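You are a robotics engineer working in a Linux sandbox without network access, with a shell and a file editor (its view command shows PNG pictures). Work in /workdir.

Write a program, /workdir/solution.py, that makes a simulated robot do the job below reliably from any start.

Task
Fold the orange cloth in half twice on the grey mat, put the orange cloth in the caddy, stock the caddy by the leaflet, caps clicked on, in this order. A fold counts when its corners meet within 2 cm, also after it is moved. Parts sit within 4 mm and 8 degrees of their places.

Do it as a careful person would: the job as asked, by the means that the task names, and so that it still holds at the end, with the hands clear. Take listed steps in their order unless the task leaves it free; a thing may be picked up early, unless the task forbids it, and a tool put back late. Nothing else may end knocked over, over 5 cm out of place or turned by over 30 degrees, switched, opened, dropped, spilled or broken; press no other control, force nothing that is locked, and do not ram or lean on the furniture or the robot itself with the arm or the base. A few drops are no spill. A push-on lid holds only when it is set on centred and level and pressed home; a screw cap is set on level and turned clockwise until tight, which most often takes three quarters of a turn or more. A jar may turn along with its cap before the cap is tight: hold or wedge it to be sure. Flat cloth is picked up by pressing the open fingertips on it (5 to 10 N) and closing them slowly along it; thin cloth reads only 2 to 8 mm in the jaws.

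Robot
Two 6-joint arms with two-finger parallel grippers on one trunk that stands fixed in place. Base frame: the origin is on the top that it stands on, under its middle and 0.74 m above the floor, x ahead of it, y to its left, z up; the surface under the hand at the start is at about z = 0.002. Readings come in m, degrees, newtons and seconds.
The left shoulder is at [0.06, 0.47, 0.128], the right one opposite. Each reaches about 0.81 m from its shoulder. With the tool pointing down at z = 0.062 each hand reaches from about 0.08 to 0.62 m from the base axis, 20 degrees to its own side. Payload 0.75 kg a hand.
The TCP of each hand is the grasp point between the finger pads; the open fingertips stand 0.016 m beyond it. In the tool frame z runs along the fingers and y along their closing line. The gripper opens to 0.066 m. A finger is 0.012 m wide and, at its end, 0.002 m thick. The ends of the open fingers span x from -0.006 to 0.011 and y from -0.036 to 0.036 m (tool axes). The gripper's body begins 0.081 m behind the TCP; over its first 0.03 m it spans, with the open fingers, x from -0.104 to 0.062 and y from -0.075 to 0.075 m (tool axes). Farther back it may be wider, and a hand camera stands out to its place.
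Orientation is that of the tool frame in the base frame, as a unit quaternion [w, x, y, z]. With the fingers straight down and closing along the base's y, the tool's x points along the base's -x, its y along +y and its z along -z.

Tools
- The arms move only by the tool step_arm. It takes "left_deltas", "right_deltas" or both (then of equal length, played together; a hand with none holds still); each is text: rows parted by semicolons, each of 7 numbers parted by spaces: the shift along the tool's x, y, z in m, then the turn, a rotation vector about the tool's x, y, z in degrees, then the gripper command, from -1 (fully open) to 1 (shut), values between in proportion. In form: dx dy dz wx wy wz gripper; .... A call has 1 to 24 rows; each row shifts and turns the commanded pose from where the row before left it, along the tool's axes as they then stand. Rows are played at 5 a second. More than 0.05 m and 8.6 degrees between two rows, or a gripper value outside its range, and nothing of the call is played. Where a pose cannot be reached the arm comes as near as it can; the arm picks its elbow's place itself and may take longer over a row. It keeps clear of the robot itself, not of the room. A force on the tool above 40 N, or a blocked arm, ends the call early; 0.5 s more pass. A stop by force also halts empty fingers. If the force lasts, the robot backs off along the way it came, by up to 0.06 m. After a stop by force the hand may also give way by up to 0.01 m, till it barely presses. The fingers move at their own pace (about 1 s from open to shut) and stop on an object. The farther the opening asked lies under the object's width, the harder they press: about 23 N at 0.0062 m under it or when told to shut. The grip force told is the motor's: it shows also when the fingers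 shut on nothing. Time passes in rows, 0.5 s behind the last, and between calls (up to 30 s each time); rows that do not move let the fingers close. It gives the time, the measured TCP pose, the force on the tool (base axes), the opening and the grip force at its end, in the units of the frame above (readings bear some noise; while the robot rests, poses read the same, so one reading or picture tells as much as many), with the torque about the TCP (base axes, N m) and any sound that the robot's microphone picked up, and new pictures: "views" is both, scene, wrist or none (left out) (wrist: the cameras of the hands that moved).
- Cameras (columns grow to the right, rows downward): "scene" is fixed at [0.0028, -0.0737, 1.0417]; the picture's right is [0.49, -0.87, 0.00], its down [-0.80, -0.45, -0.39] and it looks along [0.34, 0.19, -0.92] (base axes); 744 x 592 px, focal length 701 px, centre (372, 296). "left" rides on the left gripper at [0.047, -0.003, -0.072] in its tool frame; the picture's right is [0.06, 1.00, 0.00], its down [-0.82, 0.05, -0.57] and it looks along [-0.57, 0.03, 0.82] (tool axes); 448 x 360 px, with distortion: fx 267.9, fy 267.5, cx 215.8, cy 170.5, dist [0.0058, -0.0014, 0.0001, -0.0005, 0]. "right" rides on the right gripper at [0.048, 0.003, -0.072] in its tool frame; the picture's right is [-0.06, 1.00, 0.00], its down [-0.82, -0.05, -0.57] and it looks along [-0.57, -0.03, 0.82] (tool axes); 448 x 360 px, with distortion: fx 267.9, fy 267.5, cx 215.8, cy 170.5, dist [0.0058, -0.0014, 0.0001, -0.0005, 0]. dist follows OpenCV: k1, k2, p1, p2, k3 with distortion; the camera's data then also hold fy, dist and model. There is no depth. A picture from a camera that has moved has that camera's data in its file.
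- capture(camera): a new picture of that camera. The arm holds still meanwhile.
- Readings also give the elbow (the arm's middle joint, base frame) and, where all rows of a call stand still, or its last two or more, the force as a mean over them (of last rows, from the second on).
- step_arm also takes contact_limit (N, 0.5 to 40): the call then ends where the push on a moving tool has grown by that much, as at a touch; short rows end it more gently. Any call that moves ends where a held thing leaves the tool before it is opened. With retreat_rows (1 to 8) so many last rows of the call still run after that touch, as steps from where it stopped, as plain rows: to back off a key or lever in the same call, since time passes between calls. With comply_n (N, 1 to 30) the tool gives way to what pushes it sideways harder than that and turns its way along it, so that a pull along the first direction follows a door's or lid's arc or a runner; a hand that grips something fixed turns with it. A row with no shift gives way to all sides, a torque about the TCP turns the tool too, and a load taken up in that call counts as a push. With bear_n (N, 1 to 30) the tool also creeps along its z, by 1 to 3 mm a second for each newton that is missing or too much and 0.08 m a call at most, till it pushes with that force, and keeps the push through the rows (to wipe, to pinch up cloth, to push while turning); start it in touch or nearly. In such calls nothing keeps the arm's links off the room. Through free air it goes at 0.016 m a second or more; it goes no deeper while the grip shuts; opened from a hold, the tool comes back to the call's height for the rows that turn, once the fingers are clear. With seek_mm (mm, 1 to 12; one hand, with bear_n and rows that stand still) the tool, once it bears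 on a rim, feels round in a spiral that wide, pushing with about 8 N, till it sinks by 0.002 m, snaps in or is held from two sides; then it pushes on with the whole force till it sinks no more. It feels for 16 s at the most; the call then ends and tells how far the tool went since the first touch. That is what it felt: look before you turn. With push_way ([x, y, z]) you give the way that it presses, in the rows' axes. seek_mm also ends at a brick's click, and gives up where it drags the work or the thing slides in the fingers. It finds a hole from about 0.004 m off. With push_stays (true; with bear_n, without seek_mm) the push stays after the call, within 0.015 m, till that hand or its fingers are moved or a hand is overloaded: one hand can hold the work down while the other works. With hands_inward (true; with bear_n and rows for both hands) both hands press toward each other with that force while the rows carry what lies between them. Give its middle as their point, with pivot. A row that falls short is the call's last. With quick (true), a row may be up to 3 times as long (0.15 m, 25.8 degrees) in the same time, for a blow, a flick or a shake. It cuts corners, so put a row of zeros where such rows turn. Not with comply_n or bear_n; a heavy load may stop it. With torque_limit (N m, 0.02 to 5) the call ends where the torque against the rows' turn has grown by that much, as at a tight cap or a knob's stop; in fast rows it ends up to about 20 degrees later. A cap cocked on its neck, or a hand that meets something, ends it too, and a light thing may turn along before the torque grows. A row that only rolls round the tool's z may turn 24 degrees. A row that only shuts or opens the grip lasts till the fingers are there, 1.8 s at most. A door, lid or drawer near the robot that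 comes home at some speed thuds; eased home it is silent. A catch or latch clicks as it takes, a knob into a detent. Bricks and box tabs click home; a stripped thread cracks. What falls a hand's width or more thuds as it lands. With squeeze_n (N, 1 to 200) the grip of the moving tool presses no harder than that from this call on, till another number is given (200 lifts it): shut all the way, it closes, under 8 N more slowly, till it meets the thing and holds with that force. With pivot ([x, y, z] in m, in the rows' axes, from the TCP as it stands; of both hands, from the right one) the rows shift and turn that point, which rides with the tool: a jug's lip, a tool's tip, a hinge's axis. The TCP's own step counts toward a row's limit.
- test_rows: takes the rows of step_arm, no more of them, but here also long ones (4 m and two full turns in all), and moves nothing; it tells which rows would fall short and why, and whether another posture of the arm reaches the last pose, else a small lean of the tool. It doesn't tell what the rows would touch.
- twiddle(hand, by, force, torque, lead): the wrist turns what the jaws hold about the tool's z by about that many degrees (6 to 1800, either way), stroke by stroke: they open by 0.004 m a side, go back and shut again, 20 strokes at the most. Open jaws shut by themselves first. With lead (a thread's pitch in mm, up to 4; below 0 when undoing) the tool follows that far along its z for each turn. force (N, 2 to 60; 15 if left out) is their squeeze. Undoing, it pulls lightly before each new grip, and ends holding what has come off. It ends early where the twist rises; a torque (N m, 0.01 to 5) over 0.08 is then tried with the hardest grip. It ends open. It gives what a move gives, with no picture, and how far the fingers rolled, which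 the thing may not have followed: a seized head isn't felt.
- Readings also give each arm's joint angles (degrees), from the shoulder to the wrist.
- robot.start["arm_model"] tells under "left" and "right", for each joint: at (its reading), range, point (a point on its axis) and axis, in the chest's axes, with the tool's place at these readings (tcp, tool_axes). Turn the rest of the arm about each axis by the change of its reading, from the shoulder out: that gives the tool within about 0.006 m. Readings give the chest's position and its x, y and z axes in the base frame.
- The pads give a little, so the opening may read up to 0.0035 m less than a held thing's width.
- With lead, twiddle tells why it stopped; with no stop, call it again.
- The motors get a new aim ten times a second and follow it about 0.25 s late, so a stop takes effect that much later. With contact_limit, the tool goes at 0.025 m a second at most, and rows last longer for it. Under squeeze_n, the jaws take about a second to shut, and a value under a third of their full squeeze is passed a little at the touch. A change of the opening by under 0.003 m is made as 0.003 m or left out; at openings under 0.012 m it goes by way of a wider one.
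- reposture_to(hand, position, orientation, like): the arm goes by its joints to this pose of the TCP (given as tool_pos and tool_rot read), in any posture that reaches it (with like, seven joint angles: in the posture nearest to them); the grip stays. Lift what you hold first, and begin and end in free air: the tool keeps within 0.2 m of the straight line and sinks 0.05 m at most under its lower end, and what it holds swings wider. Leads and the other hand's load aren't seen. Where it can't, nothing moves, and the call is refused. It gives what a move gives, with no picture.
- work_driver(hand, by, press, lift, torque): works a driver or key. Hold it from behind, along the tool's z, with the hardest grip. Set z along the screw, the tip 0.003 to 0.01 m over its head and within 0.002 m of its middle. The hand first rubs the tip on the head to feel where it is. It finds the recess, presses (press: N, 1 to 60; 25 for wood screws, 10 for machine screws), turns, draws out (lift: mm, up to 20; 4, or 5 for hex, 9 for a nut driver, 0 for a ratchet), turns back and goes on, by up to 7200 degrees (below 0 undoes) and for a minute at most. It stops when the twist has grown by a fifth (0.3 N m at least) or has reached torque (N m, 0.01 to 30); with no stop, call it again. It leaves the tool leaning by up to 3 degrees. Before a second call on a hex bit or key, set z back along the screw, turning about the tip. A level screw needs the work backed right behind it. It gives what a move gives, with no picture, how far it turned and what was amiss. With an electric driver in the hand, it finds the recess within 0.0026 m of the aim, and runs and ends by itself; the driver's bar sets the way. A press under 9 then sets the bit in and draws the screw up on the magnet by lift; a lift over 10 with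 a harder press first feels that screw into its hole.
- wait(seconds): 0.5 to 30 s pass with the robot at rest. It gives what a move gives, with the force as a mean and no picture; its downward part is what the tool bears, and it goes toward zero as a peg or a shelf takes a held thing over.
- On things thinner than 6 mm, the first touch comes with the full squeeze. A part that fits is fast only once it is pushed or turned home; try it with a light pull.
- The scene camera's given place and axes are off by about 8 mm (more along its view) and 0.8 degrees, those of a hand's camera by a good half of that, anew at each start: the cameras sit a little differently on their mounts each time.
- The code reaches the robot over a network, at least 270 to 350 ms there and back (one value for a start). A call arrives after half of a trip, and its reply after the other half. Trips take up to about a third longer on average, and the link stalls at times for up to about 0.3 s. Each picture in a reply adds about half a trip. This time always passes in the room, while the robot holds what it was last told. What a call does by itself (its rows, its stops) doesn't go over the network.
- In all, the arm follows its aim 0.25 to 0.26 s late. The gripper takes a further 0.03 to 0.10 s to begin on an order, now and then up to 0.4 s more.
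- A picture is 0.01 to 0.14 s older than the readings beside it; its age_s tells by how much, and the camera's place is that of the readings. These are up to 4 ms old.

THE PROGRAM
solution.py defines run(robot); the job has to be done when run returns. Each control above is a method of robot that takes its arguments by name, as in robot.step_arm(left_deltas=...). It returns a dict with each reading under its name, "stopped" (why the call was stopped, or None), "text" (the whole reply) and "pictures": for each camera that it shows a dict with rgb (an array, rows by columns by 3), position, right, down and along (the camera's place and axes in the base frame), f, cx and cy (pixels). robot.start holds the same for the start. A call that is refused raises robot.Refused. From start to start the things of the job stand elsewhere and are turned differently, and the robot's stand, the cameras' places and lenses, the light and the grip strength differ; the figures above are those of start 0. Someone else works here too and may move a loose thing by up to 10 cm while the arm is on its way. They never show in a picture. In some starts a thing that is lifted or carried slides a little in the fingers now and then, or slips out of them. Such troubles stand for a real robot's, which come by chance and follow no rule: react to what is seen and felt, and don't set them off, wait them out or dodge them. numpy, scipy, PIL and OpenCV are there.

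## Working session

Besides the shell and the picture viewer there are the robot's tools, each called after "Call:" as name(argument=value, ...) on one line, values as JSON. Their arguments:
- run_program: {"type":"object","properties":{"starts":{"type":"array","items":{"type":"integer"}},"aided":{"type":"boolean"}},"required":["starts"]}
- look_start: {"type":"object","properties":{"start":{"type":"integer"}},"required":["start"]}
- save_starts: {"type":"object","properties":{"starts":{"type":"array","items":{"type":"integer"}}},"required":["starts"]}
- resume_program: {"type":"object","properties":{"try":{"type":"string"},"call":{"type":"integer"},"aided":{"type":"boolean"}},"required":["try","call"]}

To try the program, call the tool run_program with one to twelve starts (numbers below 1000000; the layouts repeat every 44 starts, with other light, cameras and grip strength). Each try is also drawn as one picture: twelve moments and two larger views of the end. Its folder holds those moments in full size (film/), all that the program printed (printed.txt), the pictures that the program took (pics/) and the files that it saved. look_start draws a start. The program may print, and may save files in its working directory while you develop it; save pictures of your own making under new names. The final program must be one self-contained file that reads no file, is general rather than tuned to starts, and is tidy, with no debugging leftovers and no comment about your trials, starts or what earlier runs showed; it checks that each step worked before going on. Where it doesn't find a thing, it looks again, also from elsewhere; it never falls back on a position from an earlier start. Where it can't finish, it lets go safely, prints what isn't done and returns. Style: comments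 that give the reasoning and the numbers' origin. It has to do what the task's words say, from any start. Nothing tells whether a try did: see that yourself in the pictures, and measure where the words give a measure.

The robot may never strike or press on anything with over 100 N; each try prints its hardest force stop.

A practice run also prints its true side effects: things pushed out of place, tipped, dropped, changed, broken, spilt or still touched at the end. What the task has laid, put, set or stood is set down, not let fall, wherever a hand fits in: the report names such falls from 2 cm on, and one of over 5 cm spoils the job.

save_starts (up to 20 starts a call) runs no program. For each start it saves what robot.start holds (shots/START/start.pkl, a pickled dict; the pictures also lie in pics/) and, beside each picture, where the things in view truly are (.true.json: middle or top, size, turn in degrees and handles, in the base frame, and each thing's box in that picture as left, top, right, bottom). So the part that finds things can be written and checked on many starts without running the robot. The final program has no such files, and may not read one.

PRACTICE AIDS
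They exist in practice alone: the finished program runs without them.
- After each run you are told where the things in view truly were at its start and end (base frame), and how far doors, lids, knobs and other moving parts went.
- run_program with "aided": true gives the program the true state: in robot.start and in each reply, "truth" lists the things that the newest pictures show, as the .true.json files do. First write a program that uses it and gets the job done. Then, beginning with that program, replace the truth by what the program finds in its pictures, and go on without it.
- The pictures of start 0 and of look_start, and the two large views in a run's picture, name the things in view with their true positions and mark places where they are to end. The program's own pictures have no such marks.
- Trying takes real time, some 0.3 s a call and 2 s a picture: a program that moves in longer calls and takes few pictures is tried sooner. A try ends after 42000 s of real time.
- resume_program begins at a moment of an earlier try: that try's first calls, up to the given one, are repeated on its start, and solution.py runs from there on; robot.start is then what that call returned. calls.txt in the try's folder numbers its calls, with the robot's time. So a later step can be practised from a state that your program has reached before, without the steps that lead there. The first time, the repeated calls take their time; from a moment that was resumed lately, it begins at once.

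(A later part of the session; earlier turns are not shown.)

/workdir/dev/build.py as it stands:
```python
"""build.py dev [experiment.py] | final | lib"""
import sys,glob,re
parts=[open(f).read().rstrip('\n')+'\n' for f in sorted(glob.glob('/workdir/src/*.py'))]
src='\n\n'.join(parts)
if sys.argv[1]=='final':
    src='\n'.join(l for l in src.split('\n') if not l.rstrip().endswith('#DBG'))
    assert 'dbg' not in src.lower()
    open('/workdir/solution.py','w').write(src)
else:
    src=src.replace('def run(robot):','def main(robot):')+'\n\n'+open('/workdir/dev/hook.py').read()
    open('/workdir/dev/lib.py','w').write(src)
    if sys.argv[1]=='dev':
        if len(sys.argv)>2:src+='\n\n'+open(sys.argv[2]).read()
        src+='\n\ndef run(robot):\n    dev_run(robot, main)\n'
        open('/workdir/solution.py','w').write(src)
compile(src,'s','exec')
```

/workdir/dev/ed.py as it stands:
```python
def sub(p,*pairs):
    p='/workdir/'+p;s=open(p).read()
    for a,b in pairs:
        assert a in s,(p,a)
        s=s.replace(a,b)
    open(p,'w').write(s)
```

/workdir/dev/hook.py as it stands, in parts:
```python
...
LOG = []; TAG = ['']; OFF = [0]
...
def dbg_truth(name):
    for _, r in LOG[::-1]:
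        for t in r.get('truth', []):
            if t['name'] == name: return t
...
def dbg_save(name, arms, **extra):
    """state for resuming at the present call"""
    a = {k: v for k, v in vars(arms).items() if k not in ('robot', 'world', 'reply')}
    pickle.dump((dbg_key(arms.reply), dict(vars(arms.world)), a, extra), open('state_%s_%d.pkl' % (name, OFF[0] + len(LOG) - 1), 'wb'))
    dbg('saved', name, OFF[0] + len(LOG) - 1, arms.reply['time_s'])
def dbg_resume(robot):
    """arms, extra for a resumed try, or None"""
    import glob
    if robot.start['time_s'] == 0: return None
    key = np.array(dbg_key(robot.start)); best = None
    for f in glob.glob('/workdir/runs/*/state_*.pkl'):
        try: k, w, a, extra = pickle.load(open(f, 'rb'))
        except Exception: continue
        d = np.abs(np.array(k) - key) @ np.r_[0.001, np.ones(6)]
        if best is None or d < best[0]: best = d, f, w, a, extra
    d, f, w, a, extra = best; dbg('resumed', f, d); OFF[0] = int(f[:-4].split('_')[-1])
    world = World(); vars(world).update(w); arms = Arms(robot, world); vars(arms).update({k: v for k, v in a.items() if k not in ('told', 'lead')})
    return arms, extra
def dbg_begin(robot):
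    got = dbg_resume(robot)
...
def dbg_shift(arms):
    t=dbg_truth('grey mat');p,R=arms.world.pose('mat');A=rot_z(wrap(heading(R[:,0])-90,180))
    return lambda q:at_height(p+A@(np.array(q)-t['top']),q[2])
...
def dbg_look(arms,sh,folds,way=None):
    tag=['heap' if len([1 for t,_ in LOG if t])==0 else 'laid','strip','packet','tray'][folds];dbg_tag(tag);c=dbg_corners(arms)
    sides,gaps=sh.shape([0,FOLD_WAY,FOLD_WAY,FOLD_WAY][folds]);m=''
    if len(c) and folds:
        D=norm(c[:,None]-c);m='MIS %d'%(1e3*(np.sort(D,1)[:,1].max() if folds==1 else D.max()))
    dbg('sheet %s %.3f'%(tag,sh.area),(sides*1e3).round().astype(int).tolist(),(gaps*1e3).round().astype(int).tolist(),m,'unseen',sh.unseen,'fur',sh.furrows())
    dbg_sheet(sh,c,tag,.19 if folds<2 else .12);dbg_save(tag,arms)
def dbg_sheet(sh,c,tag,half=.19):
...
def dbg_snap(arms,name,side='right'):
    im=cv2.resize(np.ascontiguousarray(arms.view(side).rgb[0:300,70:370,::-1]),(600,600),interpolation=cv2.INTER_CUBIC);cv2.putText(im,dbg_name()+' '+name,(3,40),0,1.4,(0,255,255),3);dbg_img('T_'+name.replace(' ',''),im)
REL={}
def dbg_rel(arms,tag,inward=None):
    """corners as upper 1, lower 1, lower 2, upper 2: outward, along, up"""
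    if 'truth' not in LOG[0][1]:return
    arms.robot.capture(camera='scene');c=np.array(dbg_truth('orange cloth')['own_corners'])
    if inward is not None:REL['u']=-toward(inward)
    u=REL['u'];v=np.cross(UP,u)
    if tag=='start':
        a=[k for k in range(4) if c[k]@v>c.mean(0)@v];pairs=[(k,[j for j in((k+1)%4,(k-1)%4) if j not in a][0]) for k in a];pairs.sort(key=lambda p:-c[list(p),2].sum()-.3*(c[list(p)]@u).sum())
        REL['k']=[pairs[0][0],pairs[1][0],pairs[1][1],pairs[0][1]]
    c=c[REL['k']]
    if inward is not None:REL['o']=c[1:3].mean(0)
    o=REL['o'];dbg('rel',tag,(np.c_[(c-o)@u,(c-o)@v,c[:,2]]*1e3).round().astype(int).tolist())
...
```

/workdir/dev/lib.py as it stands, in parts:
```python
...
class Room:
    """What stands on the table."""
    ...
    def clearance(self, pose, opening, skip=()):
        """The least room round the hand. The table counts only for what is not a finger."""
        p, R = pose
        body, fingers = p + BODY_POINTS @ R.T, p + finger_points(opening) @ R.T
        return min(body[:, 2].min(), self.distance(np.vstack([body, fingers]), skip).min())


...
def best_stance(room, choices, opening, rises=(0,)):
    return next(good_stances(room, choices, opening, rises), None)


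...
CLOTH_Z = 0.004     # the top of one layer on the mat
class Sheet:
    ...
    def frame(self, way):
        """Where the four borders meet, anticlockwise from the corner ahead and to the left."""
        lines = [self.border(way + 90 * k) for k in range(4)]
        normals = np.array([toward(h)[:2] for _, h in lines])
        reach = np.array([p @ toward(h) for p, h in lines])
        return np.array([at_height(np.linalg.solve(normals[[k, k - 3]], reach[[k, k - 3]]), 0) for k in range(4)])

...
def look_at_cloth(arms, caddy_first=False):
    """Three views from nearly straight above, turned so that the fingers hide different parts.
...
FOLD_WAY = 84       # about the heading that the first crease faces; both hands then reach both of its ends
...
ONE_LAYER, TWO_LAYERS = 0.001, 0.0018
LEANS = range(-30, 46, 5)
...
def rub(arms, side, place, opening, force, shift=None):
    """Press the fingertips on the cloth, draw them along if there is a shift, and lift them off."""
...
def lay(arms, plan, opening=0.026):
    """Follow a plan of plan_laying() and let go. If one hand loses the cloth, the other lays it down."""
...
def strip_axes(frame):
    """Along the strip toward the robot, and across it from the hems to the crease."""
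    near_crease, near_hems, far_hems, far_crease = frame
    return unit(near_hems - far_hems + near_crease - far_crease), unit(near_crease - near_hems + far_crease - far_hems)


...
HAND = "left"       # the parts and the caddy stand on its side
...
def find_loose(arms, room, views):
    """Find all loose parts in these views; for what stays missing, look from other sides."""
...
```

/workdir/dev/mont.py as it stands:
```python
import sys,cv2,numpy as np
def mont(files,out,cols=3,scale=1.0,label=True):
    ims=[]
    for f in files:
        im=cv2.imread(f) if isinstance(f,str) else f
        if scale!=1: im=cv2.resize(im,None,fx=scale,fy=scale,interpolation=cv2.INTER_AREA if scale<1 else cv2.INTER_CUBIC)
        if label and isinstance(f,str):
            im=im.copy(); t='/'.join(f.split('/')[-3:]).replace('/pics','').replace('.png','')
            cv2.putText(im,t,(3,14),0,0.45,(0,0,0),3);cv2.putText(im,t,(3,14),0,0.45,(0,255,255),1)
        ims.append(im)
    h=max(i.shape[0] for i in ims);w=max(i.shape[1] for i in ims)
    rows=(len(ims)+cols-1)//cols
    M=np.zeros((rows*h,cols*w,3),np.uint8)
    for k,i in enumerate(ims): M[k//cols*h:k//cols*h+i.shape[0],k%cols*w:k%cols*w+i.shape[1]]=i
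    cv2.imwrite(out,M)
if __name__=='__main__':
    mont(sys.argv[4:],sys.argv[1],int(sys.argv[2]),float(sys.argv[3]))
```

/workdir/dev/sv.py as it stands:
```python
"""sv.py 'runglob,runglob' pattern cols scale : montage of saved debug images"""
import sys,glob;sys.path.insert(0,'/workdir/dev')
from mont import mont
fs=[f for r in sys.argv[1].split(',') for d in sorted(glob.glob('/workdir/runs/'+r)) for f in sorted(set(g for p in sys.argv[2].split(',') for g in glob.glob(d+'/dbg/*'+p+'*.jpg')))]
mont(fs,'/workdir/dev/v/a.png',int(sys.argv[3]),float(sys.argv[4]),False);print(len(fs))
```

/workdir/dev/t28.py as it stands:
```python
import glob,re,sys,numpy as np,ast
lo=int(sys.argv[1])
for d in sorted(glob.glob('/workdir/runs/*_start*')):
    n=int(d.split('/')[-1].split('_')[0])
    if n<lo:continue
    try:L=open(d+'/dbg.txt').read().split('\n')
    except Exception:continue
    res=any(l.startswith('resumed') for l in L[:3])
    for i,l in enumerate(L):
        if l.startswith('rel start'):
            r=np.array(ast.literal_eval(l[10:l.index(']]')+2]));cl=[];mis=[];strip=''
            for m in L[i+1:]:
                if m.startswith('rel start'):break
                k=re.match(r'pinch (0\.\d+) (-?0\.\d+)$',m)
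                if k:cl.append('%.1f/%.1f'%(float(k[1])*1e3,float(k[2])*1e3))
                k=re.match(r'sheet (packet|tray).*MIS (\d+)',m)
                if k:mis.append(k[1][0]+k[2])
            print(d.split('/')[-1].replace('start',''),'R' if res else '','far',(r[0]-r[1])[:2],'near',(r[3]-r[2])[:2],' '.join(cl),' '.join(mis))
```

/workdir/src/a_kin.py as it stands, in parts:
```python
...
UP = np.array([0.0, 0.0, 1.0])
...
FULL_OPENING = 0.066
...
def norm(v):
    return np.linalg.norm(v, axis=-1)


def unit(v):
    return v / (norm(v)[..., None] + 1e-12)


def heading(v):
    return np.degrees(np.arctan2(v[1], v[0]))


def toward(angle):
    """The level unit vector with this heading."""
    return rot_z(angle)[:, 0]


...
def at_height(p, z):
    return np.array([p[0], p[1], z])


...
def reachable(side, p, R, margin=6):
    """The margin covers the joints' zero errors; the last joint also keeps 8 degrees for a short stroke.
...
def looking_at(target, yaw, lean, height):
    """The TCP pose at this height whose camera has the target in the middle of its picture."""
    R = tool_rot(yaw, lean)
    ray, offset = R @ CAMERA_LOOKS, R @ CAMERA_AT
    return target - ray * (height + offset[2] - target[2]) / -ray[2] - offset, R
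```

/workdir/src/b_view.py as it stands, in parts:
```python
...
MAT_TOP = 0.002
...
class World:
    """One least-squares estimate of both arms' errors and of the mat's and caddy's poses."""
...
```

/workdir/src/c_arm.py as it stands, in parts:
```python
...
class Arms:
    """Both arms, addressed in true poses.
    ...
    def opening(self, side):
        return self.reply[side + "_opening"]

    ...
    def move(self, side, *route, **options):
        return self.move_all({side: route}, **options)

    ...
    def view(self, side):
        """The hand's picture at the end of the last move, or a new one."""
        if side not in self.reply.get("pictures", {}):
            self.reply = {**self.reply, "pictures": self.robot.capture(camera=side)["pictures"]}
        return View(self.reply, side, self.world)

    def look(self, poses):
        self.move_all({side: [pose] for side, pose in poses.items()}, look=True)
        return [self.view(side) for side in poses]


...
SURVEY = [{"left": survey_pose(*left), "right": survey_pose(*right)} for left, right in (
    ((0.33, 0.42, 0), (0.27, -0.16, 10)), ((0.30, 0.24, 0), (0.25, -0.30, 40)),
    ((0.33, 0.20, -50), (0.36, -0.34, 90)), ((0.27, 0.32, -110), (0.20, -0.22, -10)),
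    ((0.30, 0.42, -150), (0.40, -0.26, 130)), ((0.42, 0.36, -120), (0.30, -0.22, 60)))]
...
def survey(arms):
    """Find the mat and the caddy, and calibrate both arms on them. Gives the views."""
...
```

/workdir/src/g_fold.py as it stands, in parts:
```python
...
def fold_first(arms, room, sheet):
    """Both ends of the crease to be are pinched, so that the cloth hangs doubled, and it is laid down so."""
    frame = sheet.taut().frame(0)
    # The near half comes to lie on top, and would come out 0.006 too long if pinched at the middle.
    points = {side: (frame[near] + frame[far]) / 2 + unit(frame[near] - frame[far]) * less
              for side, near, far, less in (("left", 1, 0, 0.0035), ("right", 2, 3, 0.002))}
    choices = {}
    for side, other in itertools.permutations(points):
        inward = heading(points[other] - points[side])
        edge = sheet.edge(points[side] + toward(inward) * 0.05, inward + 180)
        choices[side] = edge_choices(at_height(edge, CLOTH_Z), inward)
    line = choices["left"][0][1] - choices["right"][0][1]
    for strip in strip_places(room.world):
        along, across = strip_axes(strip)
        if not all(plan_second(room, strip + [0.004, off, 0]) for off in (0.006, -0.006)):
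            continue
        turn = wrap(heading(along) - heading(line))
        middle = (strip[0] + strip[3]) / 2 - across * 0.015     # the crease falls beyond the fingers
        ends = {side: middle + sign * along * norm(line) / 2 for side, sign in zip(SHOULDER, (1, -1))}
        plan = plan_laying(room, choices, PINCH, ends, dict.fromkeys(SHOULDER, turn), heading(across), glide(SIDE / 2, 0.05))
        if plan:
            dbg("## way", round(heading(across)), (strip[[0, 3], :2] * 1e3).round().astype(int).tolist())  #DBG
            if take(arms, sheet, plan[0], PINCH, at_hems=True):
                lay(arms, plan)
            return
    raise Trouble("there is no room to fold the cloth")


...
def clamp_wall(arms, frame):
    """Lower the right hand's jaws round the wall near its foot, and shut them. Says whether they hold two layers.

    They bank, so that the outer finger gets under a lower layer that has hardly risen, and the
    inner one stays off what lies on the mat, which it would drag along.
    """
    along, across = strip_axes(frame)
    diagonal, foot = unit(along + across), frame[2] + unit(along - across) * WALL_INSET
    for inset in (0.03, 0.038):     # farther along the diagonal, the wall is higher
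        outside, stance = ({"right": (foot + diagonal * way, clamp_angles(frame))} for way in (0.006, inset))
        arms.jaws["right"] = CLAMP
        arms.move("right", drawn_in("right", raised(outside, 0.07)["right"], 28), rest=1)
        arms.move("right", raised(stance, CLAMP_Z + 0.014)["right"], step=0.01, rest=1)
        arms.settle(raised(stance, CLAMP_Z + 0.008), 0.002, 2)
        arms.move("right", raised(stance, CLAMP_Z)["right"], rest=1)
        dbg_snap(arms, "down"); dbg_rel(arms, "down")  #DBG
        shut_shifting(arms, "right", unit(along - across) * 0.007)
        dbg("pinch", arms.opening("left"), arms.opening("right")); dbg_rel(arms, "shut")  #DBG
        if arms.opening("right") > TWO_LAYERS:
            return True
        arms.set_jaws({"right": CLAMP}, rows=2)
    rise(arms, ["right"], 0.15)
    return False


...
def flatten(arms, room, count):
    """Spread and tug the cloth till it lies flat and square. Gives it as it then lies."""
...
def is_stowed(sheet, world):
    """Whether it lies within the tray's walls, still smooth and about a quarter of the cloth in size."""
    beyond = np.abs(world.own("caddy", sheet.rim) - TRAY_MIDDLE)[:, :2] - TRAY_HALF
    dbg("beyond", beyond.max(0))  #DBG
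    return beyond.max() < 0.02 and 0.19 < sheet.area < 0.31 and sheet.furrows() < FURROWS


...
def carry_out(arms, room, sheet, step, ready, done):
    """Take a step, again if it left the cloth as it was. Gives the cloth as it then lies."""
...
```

```bash
cd /workdir; sed -i "s/r=np.array(ast.literal_eval(l\[10:l.index('\]\]')+2\]))/r=np.array(ast.literal_eval(l[l.index('[['):l.index(']]')+2]))/" dev/t28.py; python dev/t28.py 107 2>&1| grep -v "^14[5-9]\|^15\|^16" | grep / | sed 's/  */ /g; s/\[ /[/g; s/far //; s/near //' | cut -c1-70 | paste - - | head -50
```

```text
112_10 R [10 -7] [3 -2] 2.2/2.4 p21 t30	113_3 R [1 -10] [4 -6] 2.2/2.5 p17 t20
114_14 R [6 0] [1 -2] 2.2/2.4 p9 t18	115_10 R [11 -7] [3 -2] 2.2/0.4 2.2/1.8 p280 t226
116_3 R [2 -10] [3 -6] 2.2/2.5 p9 t16	117_14 R [6 0] [1 -2] 2.2/1.6 2.2/1.9 p23 t26
118_10 R [10 -7] [3 -2] 2.2/2.4 p11 t10	119_3 R [2 -10] [4 -6] 2.5/2.5 p19 t20
120_14 R [6 0] [1 -2] 1.9/2.4 p18 t14	121_1 [10 -6] [0 -3] 2.1/2.5 p12 t13
121_10 [-5 -10] [8 -3] 2.2/1.8 2.2/2.2 p32	121_11 [8 -5] [6 -10] 2.4/2.5 p15 t23
121_14 [6 -3] [1 -4] 2.4/2.4 p15 t26	121_16 [10 5] [6 5] 2.0/2.3 p14 t13
121_17 [9 -5] [-5 -5] 2.1/2.5 p11 t13	121_2 [3 -1] [2 1] 2.2/2.5 p16 t22
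121_3 [8 -6] [1 -2] 2.2/2.5 p11 t14	121_5 [5 3] [4 2] 2.2/0.3 2.2/7.8 p15 t18
121_6 [8 6] [1 4] 2.3/2.0 p20	121_6 [11 -7] [-2 0] 2.0/2.3 p18 t17
121_8 [7 -4] [2 -6] 2.2/2.4 p15 t21	128_0 [7 -9] [2 -1] 2.4/2.4 p13
128_0 [2 1] [-1 3] 2.0/2.0 p25	128_0 [6 1] [-12 21] 2.0/3.1 p13 t17
128_1 [8 -10] [0 -5] 2.3/2.5 p17 t12	128_10 [0 -9] [6 -4] 2.2/2.6 p9 t11
128_11 [3 -1] [-2 4] 2.1/2.5 p14 t14	128_14 [4 -7] [3 -4] 1.9/1.9 p50 t40
128_16 [4 2] [4 4] 2.3/2.3 p14 t11	128_17 [5 2] [-1 5] 2.5/2.5 p15 t15
128_2 [-2 -17] [3 -9] 2.2/2.8 p15 t15	128_3 [7 -7] [2 0] 2.2/2.5 p11 t15
128_5 [5 4] [-4 8] 2.5/2.8 p15 t18	128_6 [9 3] [2 3] 2.3/2.3 p16 t16
128_8 [8 -4] [-1 -4] 2.4/2.7 p17 t15	131_14 R [5 -7] [3 -4] 1.9/2.4 p23 t29
132_6 R [9 3] [3 3] 2.3/2.3 p15 t16	133_14 R [5 -7] [3 -4] 1.9/2.4 p12
134_6 R [9 3] [2 3] 2.3/2.3 p56	135_6 R [9 3] [3 3] 2.3/2.0 p144
136_6 R [9 3] [3 3] 2.3/2.3 p14	137_44 [5 0] [1 6] 2.2/2.5 p9 t11
137_45 [12 -7] [1 -7] 2.2/2.4 p7 t10	137_46 [9 -3] [2 -2] 2.1/2.7 p8 t9
137_47 [-8 10] [0 6] 2.2/2.6 p12 t13	137_49 [6 11] [4 8] 2.4/2.4 p14 t17
137_50 [3 2] [0 1] 2.2/2.6 p10	137_50 [10 -14] [5 0] 2.2/2.6 p20 t23
137_51 [10 1] [-1 12] 2.3/2.5 p13	137_52 [14 8] [-3 4] 2.3/2.6 p13 t15
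137_55 [13 7] [-3 7] 2.3/2.3 p15 t17	137_58 [3 -1] [7 -3] 1.8/2.4 p27
137_58 [5 -4] [9 -10] 2.0/2.2 p19	137_58 [-4 -8] [2 1] 1.8/2.6 p19
137_58 [5 -1] [0 9] 2.0/1.8 2.0/2.2 p17	137_59 [9 -4] [-3 -2] 2.2/2.5 p10 t4
```

```bash
cd /workdir; for d in $(ls runs | sort -n | awk -F_ '$1>=55 && $1<100'); do f=runs/$d/dbg.txt; [ -f $f ] && n=$(grep -c '^rel' $f) && [ $n -gt 0 ] && echo "$d $(grep '^rel' $f | awk '{print $2}' | uniq | tr '\n' ' ' | cut -c1-90)"; done; ls dev/*.py | tr '\n' ' '; ls dev/*.md dev/*.txt *.md 2>/dev/null
```

```text
065_start0 start slid pulled L laid 
065_start1 start slid pulled L laid 
065_start2 start slid start 
065_start3 start slid pulled L laid 
065_start5 start slid pulled L laid 
065_start6 start slid pulled L laid 
065_start7 start slid pulled L laid 
065_start8 start slid pulled L laid 
066_start3 start 
067_start1 start 
068_start3 start shut top low laid 
070_start3 start shut top low laid 
071_start3 start R L laid 
072_start3 start R L laid 
073_start3 start R L laid 
074_start3 start R L laid 
075_start3 start drawn shut laid 
076_start3 start drawn shut laid 
077_start3 start seed drawn shut laid 
078_start3 start seed both drawn shut laid 
079_start3 start drawn shut laid 
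080_start3 start Lshut drawn shut laid 
081_start3 start Lshut drawn shut laid 
082_start3 start Lshut drawn shut laid 
083_start3 start shut up shut up shut up 
084_start3 start slid R pulled L hung laid 
085_start3 start slid R pulled L hung laid 
086_start3 start slid R pulled L hung laid 
087_start3 start R L top low laid 
088_start3 start L wall shut top low laid 
089_start3 start 
090_start3 start L wall shut low laid 
091_start1 start L wall shut low laid 
092_start6 start L wall shut low laid 
093_start3 start L wall shut  low laid 
094_start3 start L wall shut  low laid 
095_start3 start L wall shut  low laid 
096_start3 start L wall shut  low laid 
097_start3 start shut  low open laid 
098_start1 start shut  low open laid 
099_start6 start shut  low open laid 
dev/base.py dev/build.py dev/c1.py dev/c2.py dev/c3.py dev/c4.py dev/cal1.py dev/cal2.py dev/cal3.py dev/cal4.py dev/capset.py dev/cl.py dev/cl2.py dev/cl3.py dev/col.py dev/dropset.py dev/dups.py dev/e_find_new.py dev/ed.py dev/en.py dev/f_sheet_old.py dev/fake.py dev/fing.py dev/fr.py dev/fr2.py dev/fr3.py dev/g1.py dev/g2.py dev/g3.py dev/g4.py dev/g_cloth_old.py dev/g_fold_128.py dev/g_fold_old.py dev/h1.py dev/hook.py dev/judge.py dev/k1.py dev/k2.py dev/k3.py dev/lib.py dev/logv.py dev/m1.py dev/mkset.py dev/mont.py dev/mv.py dev/p1.py dev/p2.py dev/p3.py dev/p4.py dev/p5.py dev/pa1.py dev/pv.py dev/q1.py dev/q2.py dev/replay.py dev/s1.py dev/s2.py dev/s3.py dev/s4.py dev/scene.py dev/sv.py dev/t1.py dev/t10.py dev/t11.py dev/t12.py dev/t2.py dev/t20.py dev/t21.py dev/t22.py dev/t23.py dev/t24.py dev/t25.py dev/t26.py dev/t27.py dev/t28.py dev/t29.py dev/t3.py dev/t30.py dev/t31.py dev/t32.py dev/t4.py dev/t5.py dev/t6.py dev/t7.py dev/t8.py dev/t9.py dev/top.py dev/tug.py dev/x1.py dev/x10.py dev/x11.py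 dev/x12.py dev/x13.py dev/x14.py dev/x15.py dev/x16.py dev/x17.py dev/x18.py dev/x19.py dev/x2.py dev/x20.py dev/x21.py dev/x22.py dev/x23.py dev/x24.py dev/x25.py dev/x26.py dev/x27.py dev/x28.py dev/x29.py dev/x3.py dev/x30.py dev/x31.py dev/x32.py dev/x33.py dev/x34.py dev/x35.py dev/x36.py dev/x37.py dev/x38.py dev/x39.py dev/x4.py dev/x40.py dev/x41.py dev/x42.py dev/x43.py dev/x44.py dev/x45.py dev/x46.py dev/x47.py dev/x48.py dev/x5.py dev/x50.py dev/x51.py dev/x52.py dev/x53.py dev/x54.py dev/x55.py dev/x56.py dev/x57.py dev/x58.py dev/x59.py dev/x6.py dev/x60.py dev/x61.py dev/x7.py dev/x8.py dev/x9.py 
```

```bash
cd /workdir; grep -n -A12 "^def tool_rot\|^def tip_pose\|^def looking_at\|^def reachable" src/*.py | cut -d- -f3- | cut -c1-150 | grep -v '^$' | head -70; sed -n '/^def best_stance/,$p;/^def good_stances/,/^def best_stance/p' src/d_room.py | uniq | head -110; grep -n "    def \|^def " src/b_view.py | cut -c1-110
```

```text
src/a_kin.py:85:def tool_rot(yaw, lean=0.0, bank=0.0):
    """Fingers down with the camera looking along yaw; lean swings the tips forward along yaw.
    The closing line stays level, so that both fingertips meet a flat top together, unless bank
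    swings the tips to the left.
    """
    return rot_z(yaw) @ rot([bank, 0, 0]) @ rot_y(-lean) @ FINGERS_DOWN
def forward(side, q):
    """TCP position and rotation at joint angles q, with each joint's point and axis."""
    base = rot_z(q[0])
    upper = base @ rot_y(q[1])
src/a_kin.py:124:def reachable(side, p, R, margin=6):
    """The margin covers the joints' zero errors; the last joint also keeps 8 degrees for a short stroke.
    A nearly straight elbow or wrist is shunned: there small steps of the tool ask for large turns of the joints.
    """
    q = inverse(side, p, R)
    inside = np.all(q > JOINT_RANGE[:, 0] + margin) and np.all(q < JOINT_RANGE[:, 1] - margin)
    return bool(inside and q[2] > 28 + margin and q[4] > 15 and abs(q[3]) < 100 and abs(q[5]) < 167 - margin)
def jacobian(side, q):
    """TCP shift (m) and turn (rad) for one radian of each joint."""
    p, _, points, axes = forward(side, q)
src/a_kin.py:169:def looking_at(target, yaw, lean, height):
    """The TCP pose at this height whose camera has the target in the middle of its picture."""
    R = tool_rot(yaw, lean)
    ray, offset = R @ CAMERA_LOOKS, R @ CAMERA_AT
    return target - ray * (height + offset[2] - target[2]) / -ray[2] - offset, R
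src/d_room.py:107:def tip_pose(tip, angles):
    """The TCP pose that has the fingertips' end at this place; angles as tool_rot() takes them."""
    R = tool_rot(*angles)
    return tip - R @ TIP, R
def strain(side, pose):
    """A cost, in the measure of degrees of tilt, that grows as the elbow straightens."""
    return 3 * max(0, 62 - inverse(side, *pose)[2]) if reachable(side, *pose) else np.inf
def wrist_roll(side, place):
    return inverse(side, *tip_pose(*place))[5]
def good_stances(room, choices, opening, rises=(0,)):
    """For one hand or two that leave each other room: {side: (fingertip place, angles)}, best first.

    There is one for each way round that the wrists can be rolled.
    """
    each = [[(cost, place, wrist_roll(side, place) > 0)
             for cost, *place in stances(room, side, options, opening, rises, most=60)]
            for side, options in choices.items()]
    given = set()
    for together in sorted(itertools.product(*each), key=lambda pair: sum(choice[0] for choice in pair)):
        _, places, rolls = zip(*together)
        poses = {side: tip_pose(*place) for side, place in zip(choices, places)}
        if rolls not in given and (len(poses) == 1 or hands_gap(poses) > 0.02):
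            given.add(rolls)
            yield dict(zip(choices, places))

def best_stance(room, choices, opening, rises=(0,)):
    return next(good_stances(room, choices, opening, rises), None)

def drawn_in(side, pose, elbow):
    """The pose, or one nearer to the shoulder that leaves the elbow bent to this angle."""
    p, R = pose
    while inverse(side, p, R)[2] < elbow:
        p = p + 0.003 * unit(at_height(SHOULDER[side] - p, 0))
    return p, R

def aloft(side, pose):
    """The pose lifted to the safe height. That must neither overstretch the arm nor roll the wrist past its end."""
    p, R = drawn_in(side, (at_height(pose[0], max(pose[0][2], SAFE_Z)), pose[1]), 42)
    before, after = inverse(side, *pose)[5], inverse(side, p, R)[5]
    roll = before + wrap(after - before)
    return p, R @ rot_z(np.clip(roll, -168, 168) - roll)

def travel(arms, goals, look=False):
    """Up to the safe height, across and down. A hand that would be in the way is parked first."""
    def routes(ends):
        return {side: [aloft(side, arms.pose(side)), aloft(side, end), end] for side, end in ends.items()}

    def roomy(ends):
        ways = {side: [arms.pose(side)] * 9 for side in SHOULDER}
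        ways.update({side: between(side, *route[:2], np.linspace(0.2, 1, 8)) + route[2:]
                     for side, route in routes(ends).items()})
        return all(hands_gap(dict(zip(ways, poses))) > 0.015 for poses in zip(*ways.values()))

    # A straight elbow may bend backward till the arm is blocked. From there it can go by its joints
    # to a pose that is too near to be reached that way.
    for _ in range(3):
        for side in arms.straight():
            arms.reposture(side, drawn_in(side, aloft(side, arms.pose(side)), 90))
        if not roomy(goals):
            arms.move_all(routes(PARKED))
        arrived = arms.move_all(routes(goals), look=look)
        if not arms.straight():
            break
    return arrived
25:    def __init__(self, rows):
29:def box_edges(low, high, spacing=0.009):
48:def finger_lines(opening, sign):
55:def finger_edges(opening):
66:def read_pose(reply, side):
71:def sample(image, pixels, order=1, outside=None):
76:def blobs(mask, least):
83:def grow(mask, pixels):
92:    def __init__(self, reply, side, world):
111:    def balance(self):
123:    def place(self):
139:    def from_tool(self, points):
142:    def for_arm(self, point):
147:    def depth(self, points):
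150:    def pixels(self, points):
156:    def rays(self, pixels):
161:    def on_plane(self, pixels, z):
165:    def sees(self, points):
168:    def find_edges(self, points, along, outward, image, span, least, free=None):
189:    def slopes(self, points, normals):
196:    def teal(self):
199:    def grey(self):
202:    def orange(self):
206:def moved(pose, change):
211:def difference(pose, other):
231:    def __init__(self):
236:    def arm(self, side):
239:    def pose(self, thing):
242:    def point(self, thing, own):
246:    def own(self, thing, points):
250:    def put(self, thing, x, y, yaw):
258:    def tool_pose(self, side, joints, play=np.zeros(6), errors=None):
265:    def joints_for(self, side, pose):
272:    def camera_pose(self, side, tool, errors=None):
277:    def learn_cast(self, views):
289:    def sightings(self, view, thing, span):
319:    def adjust(self, views, things, spans, keep=True):
346:    def equations(self, view, things, span):
359:        def rigid(slopes, arms):
380:    def support(self, views, thing):
385:    def copy(self):
388:    def restore(self, saved, views=()):
398:    def __init__(self, low, high, cell):
402:    def points(self, z):
406:    def to_table(self, cells, z):
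410:    def to_cells(self, points):
413:    def warp(self, view, image, z):
422:def find_rectangle(views, colour, half, z):
448:def caddy_in_place(world, views, spans=WIDE[2:]):
460:def settle_heading(world, views, things, rough, quarters):
479:def find_mat(world, views):
485:def find_caddy(world, views):
```

```bash
cd /workdir; cat > dev/x62.py <<'E'
def corner_view(arms,room,corner,way,tag):
    poses=(looking_at(corner+toward(way)*.012,way+t,10,.045) for t in (0,-10,10,-20,20,-30,30))
    pose=next(p for p in poses if reachable('right',*p) and room.clearance(p,FULL_OPENING)>.012)
    arms.jaws['right']=FULL_OPENING;arms.move('right',(pose[0]+UP*.03,pose[1]));arms.look({'right':pose});dbg_snap(arms,tag);LOG[-1][1]['_end']=(tag,corner,way)
def true_pairs(arms):
    f=dbg_shift(arms);c=np.array([f(q) for q in dbg_truth('orange cloth')['own_corners']])[REL['k']];return {'far':(c[0],c[1]),'near':(c[3],c[2])}
def main(robot):
    arms,_=dbg_resume(robot);room=Room(arms.world)
    sheet=look_at_cloth(arms);frame=sheet.frame(FOLD_WAY)+UP*MAT_TOP;along,across=strip_axes(frame);dbg_rel(arms,'start',heading(across))
    ends={'far':(frame[2],along),'near':(frame[1],-along)}
    for k in range(3):
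        for end,(corner,inw) in ends.items():
            corner_view(arms,room,corner,heading(across+inw),end)
            up,lo=true_pairs(arms)[end];d=at_height(lo-up,0)
            if norm(d)<.004:continue
            tip=at_height(up+(across+inw)*.024,CLOTH_Z)
            st=best_stance(room,{'right':[(abs(t)/3,tip,(heading(across+inw)+t,l,0)) for t in range(-60,61,20) for l in LEANS]},0,(0,.05))
            rub(arms,'right',st['right'],0,2,d*1.2+unit(d)*.003);dbg_rel(arms,end)
    sheet=look_at_cloth(arms);dbg_look(arms,sheet,1)
E
python dev/build.py dev dev/x62.py; ls runs/164_start28/*.pkl runs/166_start31/*.pkl
```

```text
runs/164_start28/log.pkl
runs/164_start28/state_packet_100.pkl
runs/164_start28/state_strip_29.pkl
runs/164_start28/state_survey_26.pkl
runs/166_start31/log.pkl
runs/166_start31/state_packet_117.pkl
runs/166_start31/state_strip_29.pkl
runs/166_start31/state_survey_26.pkl
```

Call:
resume_program(try="165_start27", call=26, aided=true)

```text
start 27: the program ran to its end; ended at 111 s after 4 calls; force stops 0; side effects: none; picture: runs/167_start27/film.png
truly, at the start (base frame, m): orange cloth middle [0.399, -0.179, 0.021], its own corners [[0.29, -0.17, 0.003], [0.356, -0.221, 0.003], [0.517, -0.229, 0.005], [0.423, -0.075, 0.005]], 31% lying open; caddy top [0.446, 0.15, 0.004], turned -90.0 degrees; white spray bottle middle [0.272, 0.295, 0.048], turned 31.0 degrees; red air blower middle [0.156, 0.067, 0.059], turned 109.0 degrees; yellow swab tube middle [0.194, 0.203, 0.039], turned 142.0 degrees; green putty pot middle [0.233, 0.03, 0.023], turned -34.0 degrees; blue bottle cap middle [0.443, 0.358, 0.015], turned 84.0 degrees; black tube cap middle [0.212, 0.356, 0.009], turned 93.0 degrees; green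 pot lid middle [0.438, 0.297, 0.008], turned -71.0 degrees; teal cleaning caddy middle [0.415, 0.15, 0.017], turned -90.0 degrees; leaflet middle [0.644, 0.235, 0.133], turned -90.0 degrees
truly, at the end (base frame, m): orange cloth middle [0.399, -0.179, 0.021], its own corners [[0.29, -0.17, 0.003], [0.356, -0.221, 0.003], [0.517, -0.229, 0.005], [0.423, -0.075, 0.005]], 31% lying open; caddy top [0.446, 0.15, 0.004], turned -90.0 degrees; white spray bottle middle [0.272, 0.295, 0.048], turned 31.0 degrees; red air blower middle [0.156, 0.067, 0.059], turned 109.0 degrees; yellow swab tube middle [0.194, 0.203, 0.039], turned 142.0 degrees; green putty pot middle [0.233, 0.03, 0.023], turned -34.0 degrees; blue bottle cap middle [0.443, 0.358, 0.015], turned 84.0 degrees; black tube cap middle [0.212, 0.356, 0.009], turned 93.0 degrees; green pot lid middle [0.438, 0.297, 0.008], turned -71.0 degrees; teal cleaning caddy middle [0.415, 0.15, 0.017], turned -90.0 degrees; leaflet middle [0.644, 0.235, 0.133], turned -90.0 degrees; yellow data lead middle [0.33, -0.503, 0.002]; red data lead middle [0.233, -0.503, 0.002]
StopIteration
```

```bash
cd /workdir; for r in 165_start27 164_start28 166_start31; do grep saved runs/$r/dbg.txt | head -1; t=$(grep saved runs/$r/dbg.txt | head -1 | awk '{print $4}'); grep " $t s" runs/$r/calls.txt; done; mv runs/165_start27/state_survey_26.pkl runs/165_start27/state_survey_163.pkl;mv runs/164_start28/state_survey_26.pkl runs/164_start28/state_survey_136.pkl;mv runs/166_start31/state_survey_26.pkl runs/166_start31/state_survey_273.pkl
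```

```text
saved survey 26 530.8
163 530.8 s step_arm
saved survey 26 458.9
136 458.9 s step_arm
saved survey 26 807.1
273 807.1 s step_arm
```

Call:
resume_program(try="165_start27", call=163, aided=true)

```text
start 27: the program ran to its end; ended at 679 s after 69 calls; force stops 0; side effects: none; picture: runs/168_start27/film.png
truly, at the start (base frame, m): orange cloth middle [0.399, -0.179, 0.021], its own corners [[0.29, -0.17, 0.003], [0.356, -0.221, 0.003], [0.517, -0.229, 0.005], [0.423, -0.075, 0.005]], 31% lying open; caddy top [0.446, 0.15, 0.004], turned -90.0 degrees; white spray bottle middle [0.272, 0.295, 0.048], turned 31.0 degrees; red air blower middle [0.156, 0.067, 0.059], turned 109.0 degrees; yellow swab tube middle [0.194, 0.203, 0.039], turned 142.0 degrees; green putty pot middle [0.233, 0.03, 0.023], turned -34.0 degrees; blue bottle cap middle [0.443, 0.358, 0.015], turned 84.0 degrees; black tube cap middle [0.212, 0.356, 0.009], turned 93.0 degrees; green pot lid middle [0.438, 0.297, 0.008], turned -71.0 degrees; teal cleaning caddy middle [0.415, 0.15, 0.017], turned -90.0 degrees; leaflet middle [0.644, 0.235, 0.133], turned -90.0 degrees
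truly, at the end (base frame, m): orange cloth middle [0.33, -0.104, 0.008], its own corners [[0.203, -0.131, 0.007], [0.172, -0.159, 0.001], [0.425, -0.2, 0.003], [0.474, -0.138, 0.013]], 54% lying open; grey mat top [0.375, -0.195, 0.002], turned -90.0 degrees; caddy top [0.446, 0.15, 0.004], turned -90.0 degrees; white spray bottle middle [0.272, 0.295, 0.048], turned 31.0 degrees; red air blower middle [0.156, 0.067, 0.059], turned 109.0 degrees; yellow swab tube middle [0.194, 0.203, 0.039], turned 142.0 degrees; green putty pot middle [0.233, 0.03, 0.023], turned -34.0 degrees; blue bottle cap middle [0.443, 0.358, 0.015], turned 84.0 degrees; black tube cap middle [0.212, 0.356, 0.009], turned 93.0 degrees; green pot lid middle [0.438, 0.297, 0.008], turned -71.0 degrees; teal cleaning caddy middle [0.415, 0.15, 0.017], turned -90.0 degrees; leaflet middle [0.644, 0.235, 0.133], turned -90.0 degrees; yellow data lead middle [0.33, -0.503, 0.002]; red data lead middle [0.233, -0.503, 0.002]
```

```bash
cd /workdir; grep -h "^rel\|^sheet" runs/168*/dbg.txt; grep bear_n runs/168*/dbg.txt | cut -c1-130; python dev/sv.py '168*' S_,T_ 4 .7
```

```text
rel start [[-15, 135, 12], [2, 137, 3], [-2, -137, 11], [-8, -134, 13]]
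rel far [[-11, 140, 9], [17, 132, 3], [-1, -138, 11], [-8, -135, 12]]
rel near [[-11, 140, 8], [17, 132, 3], [6, -141, 5], [-5, -134, 8]]
rel far [[-10, 136, 13], [31, 120, 3], [5, -142, 5], [-5, -134, 9]]
rel near [[-10, 136, 13], [30, 120, 3], [15, -150, 3], [-3, -135, 7]]
rel far [[-10, 136, 13], [55, 90, 3], [15, -150, 3], [-3, -135, 8]]
rel near [[-10, 136, 13], [55, 90, 3], [27, -165, 1], [-2, -135, 7]]
sheet strip 0.579 [162, 292, 154, 293] [1, 8, 18, 6] MIS 79 unseen 0 fur 604
 13  562 r n7 [ 0.4496 -0.1092  0.0042] e [ 0.7  0.4 -7.3  0.1 -0.  -0.2] F [2.6, 1.8, 9.0] op 0.0 7.4 {'bear_n': 2, 'push_way': [
 14  565 r n10 [ 0.4467 -0.1202  0.0043] e [-4.5 12.1  0.2  1.1 -0.7  1.2] F [5.6, 7.7, 4.9] op 0.0 7.0 {'bear_n': 2, 'push_way': 
 23  581 r n7 [ 0.2276 -0.106   0.0056] e [-0.1 -0.1 -6.   0.   0.   0. ] F [0.9, 1.2, 3.2] op 0.0 2.2 {'bear_n': 2, 'push_way': [
 24  583 r n6 [ 0.2233 -0.1125  0.0052] e [ 2.   3.  -0.4  0.8 -0.4  0.1] F [3.7, 7.4, 4.7] op 0.0 2.1 {'bear_n': 2, 'push_way': [
 33  600 r n7 [ 0.4533 -0.1153  0.0044] e [ 0.6  0.7 -5.5  0.1 -0.  -0.1] F [0.8, -0.5, 9.0] op 0.0 3.3 {'bear_n': 2, 'push_way': 
 34  604 r n15 [ 0.4407 -0.1409  0.0049] e [-1.2  9.2  0.5  1.4 -1.4  0.9] F [6.8, 8.6, 5.2] op 0.0 3.0 {'bear_n': 2, 'push_way': 
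 43  620 r n7 [ 0.228  -0.1077  0.0056] e [ 0.3  0.5 -6.4  0.   0.  -0.1] F [0.1, 1.2, 2.1] op 0.0 8.7 {'bear_n': 2, 'push_way': [
 44  623 r n8 [ 0.2212 -0.1177  0.0054] e [ 4.5  2.7 -0.1  1.3 -0.9 -0.4] F [3.1, 4.0, 4.7] op 0.0 9.8 {'bear_n': 2, 'push_way': [
 53  639 r n7 [ 0.4494 -0.1142  0.0046] e [-0.   0.1 -6.9 -0.  -0.1  0.1] F [-1.4, -1.5, 6.7] op 0.0 26.7 {'bear_n': 2, 'push_way'
 54  644 r n21 [ 0.4265 -0.1556  0.0041] e [-0.2  7.7 -0.5  1.1 -0.9  1.1] F [7.9, 6.9, 4.5] op 0.0 25.1 {'bear_n': 2, 'push_way':
 63  661 r n7 [ 0.2278 -0.1085  0.0068] e [ 0.5  0.8 -6.8  0.   0.   0.1] F [0.7, 1.1, 2.5] op 0.0 3.1 {'bear_n': 2, 'push_way': [
 64  664 r n13 [ 0.2108 -0.1274  0.0054] e [ 4.   4.6 -1.3  1.3 -0.9 -0.2] F [4.0, 7.2, 3.8] op 0.0 2.7 {'bear_n': 2, 'push_way': 
7
```

View /workdir/dev/v/a.png

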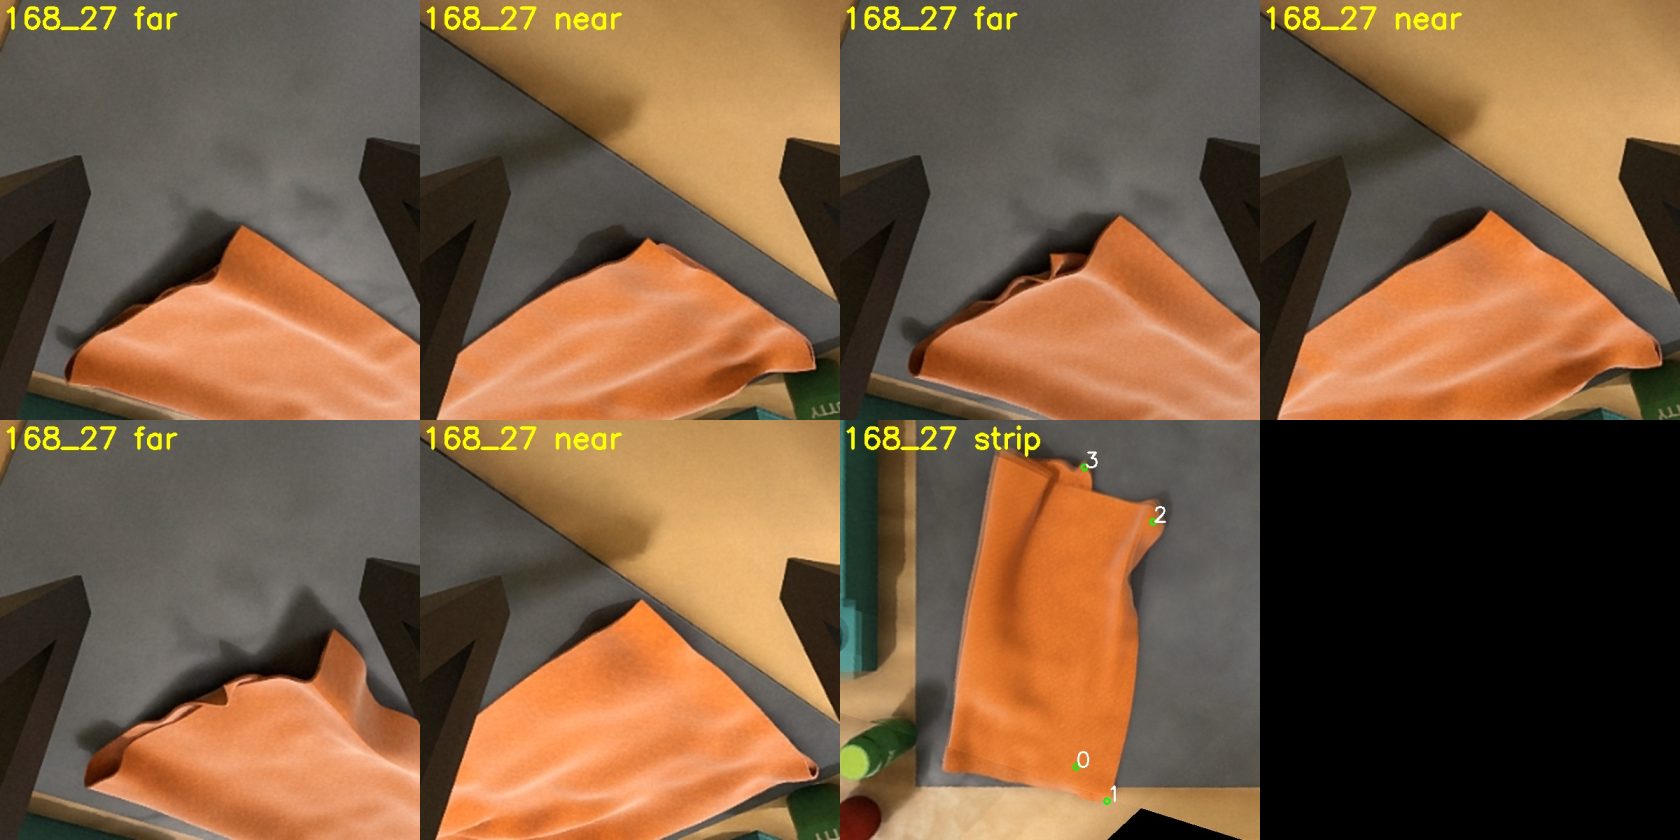

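```bash
cd /workdir; cat dev/ed.py; python - <<'E'
import sys;sys.path.insert(0,'dev')
from ed import sub
sub('src/g_fold.py',('(("left", 1, 0, 0.0035), ("right", 2, 3, 0.002))','(("left", 1, 0, 0.014), ("right", 2, 3, 0.01))'),
('''                lay(arms, plan)
            return
''','''                lay(arms, plan)
                even_up(arms, room)
            return
'''),
('if arms.opening("right") > TWO_LAYERS:','if arms.opening("right") > 0.00215:'))
sub('dev/hook.py',("""        REL['k']=[pairs[0][0],pairs[1][0],pairs[1][1],pairs[0][1]]""","""        if TOP[0] is not None:pairs.sort(key=lambda p:p[0] not in TOP[0])
        REL['k']=[pairs[0][0],pairs[1][0],pairs[1][1],pairs[0][1]]"""),
("REL={}\n","REL={};TOP=[None]\n"),
("    if len(c) and folds:\n","    if len(c) and not folds:TOP[0]=np.argsort(c[:,0])[:2].tolist()\n    if len(c) and folds:\n"),
("dbg_save(tag,arms)","dbg_save(tag,arms,top=TOP[0])"),
("    return arms, extra\n","    TOP[0] = extra.get('top')\n    return arms, extra\n"))
E
cat > dev/x63.py <<'E'
def true_pairs(arms):
    f=dbg_shift(arms);c=np.array([f(q) for q in dbg_truth('orange cloth')['own_corners']])[REL['k']];return {'far':(c[0],c[1]),'near':(c[3],c[2])}
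def corner_view(arms,room,corner,way,tag):
    arms.jaws['right']=FULL_OPENING
    for k,(lean,h) in enumerate(((-12,.045),(10,.045),(28,.04))):
        poses=(looking_at(corner+toward(way)*.012,way+t,lean,h) for t in (0,-10,10,-20,20,-30,30))
        pose=next((p for p in poses if reachable('right',*p) and room.clearance(p,FULL_OPENING)>.012),None)
        if not pose:continue
        arms.move('right',*([(pose[0]+UP*.015,pose[1])] if not k else []),pose,look=True);dbg_snap(arms,tag+str(k));LOG[-1][1]['_end']=(tag,k,corner,way,true_pairs(arms)[tag])
def even_up(arms,room):
    sheet=look_at_cloth(arms);dbg_look(arms,sheet,1)
    if not .48<sheet.area<.62:return
    frame=sheet.frame(FOLD_WAY)+UP*MAT_TOP;along,across=strip_axes(frame);dbg_rel(arms,'start',heading(across))
    ends={'far':(frame[2],along),'near':(frame[1],-along)};good=0
    for k in range(8):
        end=['far','near'][k%2];corner,inw=ends[end]
        corner_view(arms,room,corner,heading(across+inw),end)
        up,lo=true_pairs(arms)[end];d=at_height(lo-up,0)+across*.002
        if norm(d)<.0045 or k>5:
            good+=1
            if good==2:break
            continue
        good=0;tip=at_height(up+(across+inw)*.02,CLOTH_Z)
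        st=best_stance(room,{'right':[(abs(t)/3,tip,(heading(across+inw)+t,l,0)) for t in range(-60,61,20) for l in LEANS]},0,(0,.05))
        rub(arms,'right',st['right'],0,2,d*1.25+unit(d)*.002);dbg_rel(arms,end)
def main(robot):
    arms = Arms(robot, World());room=Room(arms.world);views = survey(arms);dbg_save("survey", arms)
    find_loose(arms, room, [view for view in views if view.side == HAND][:len(SURVEY)])
    sheet = flatten(arms, room, itertools.count())
    sheet = carry_out(arms, room, sheet, fold_first, is_flat, is_strip)
    sheet = carry_out(arms, room, sheet, fold_second, is_strip, is_packet)
    carry_out(arms, room, sheet, stow, is_packet, lambda stowed: is_stowed(stowed, room.world))
E
python dev/build.py dev dev/x63.py
```

```text
def sub(p,*pairs):
    p='/workdir/'+p;s=open(p).read()
    for a,b in pairs:
        assert a in s,(p,a)
        s=s.replace(a,b)
    open(p,'w').write(s)
```

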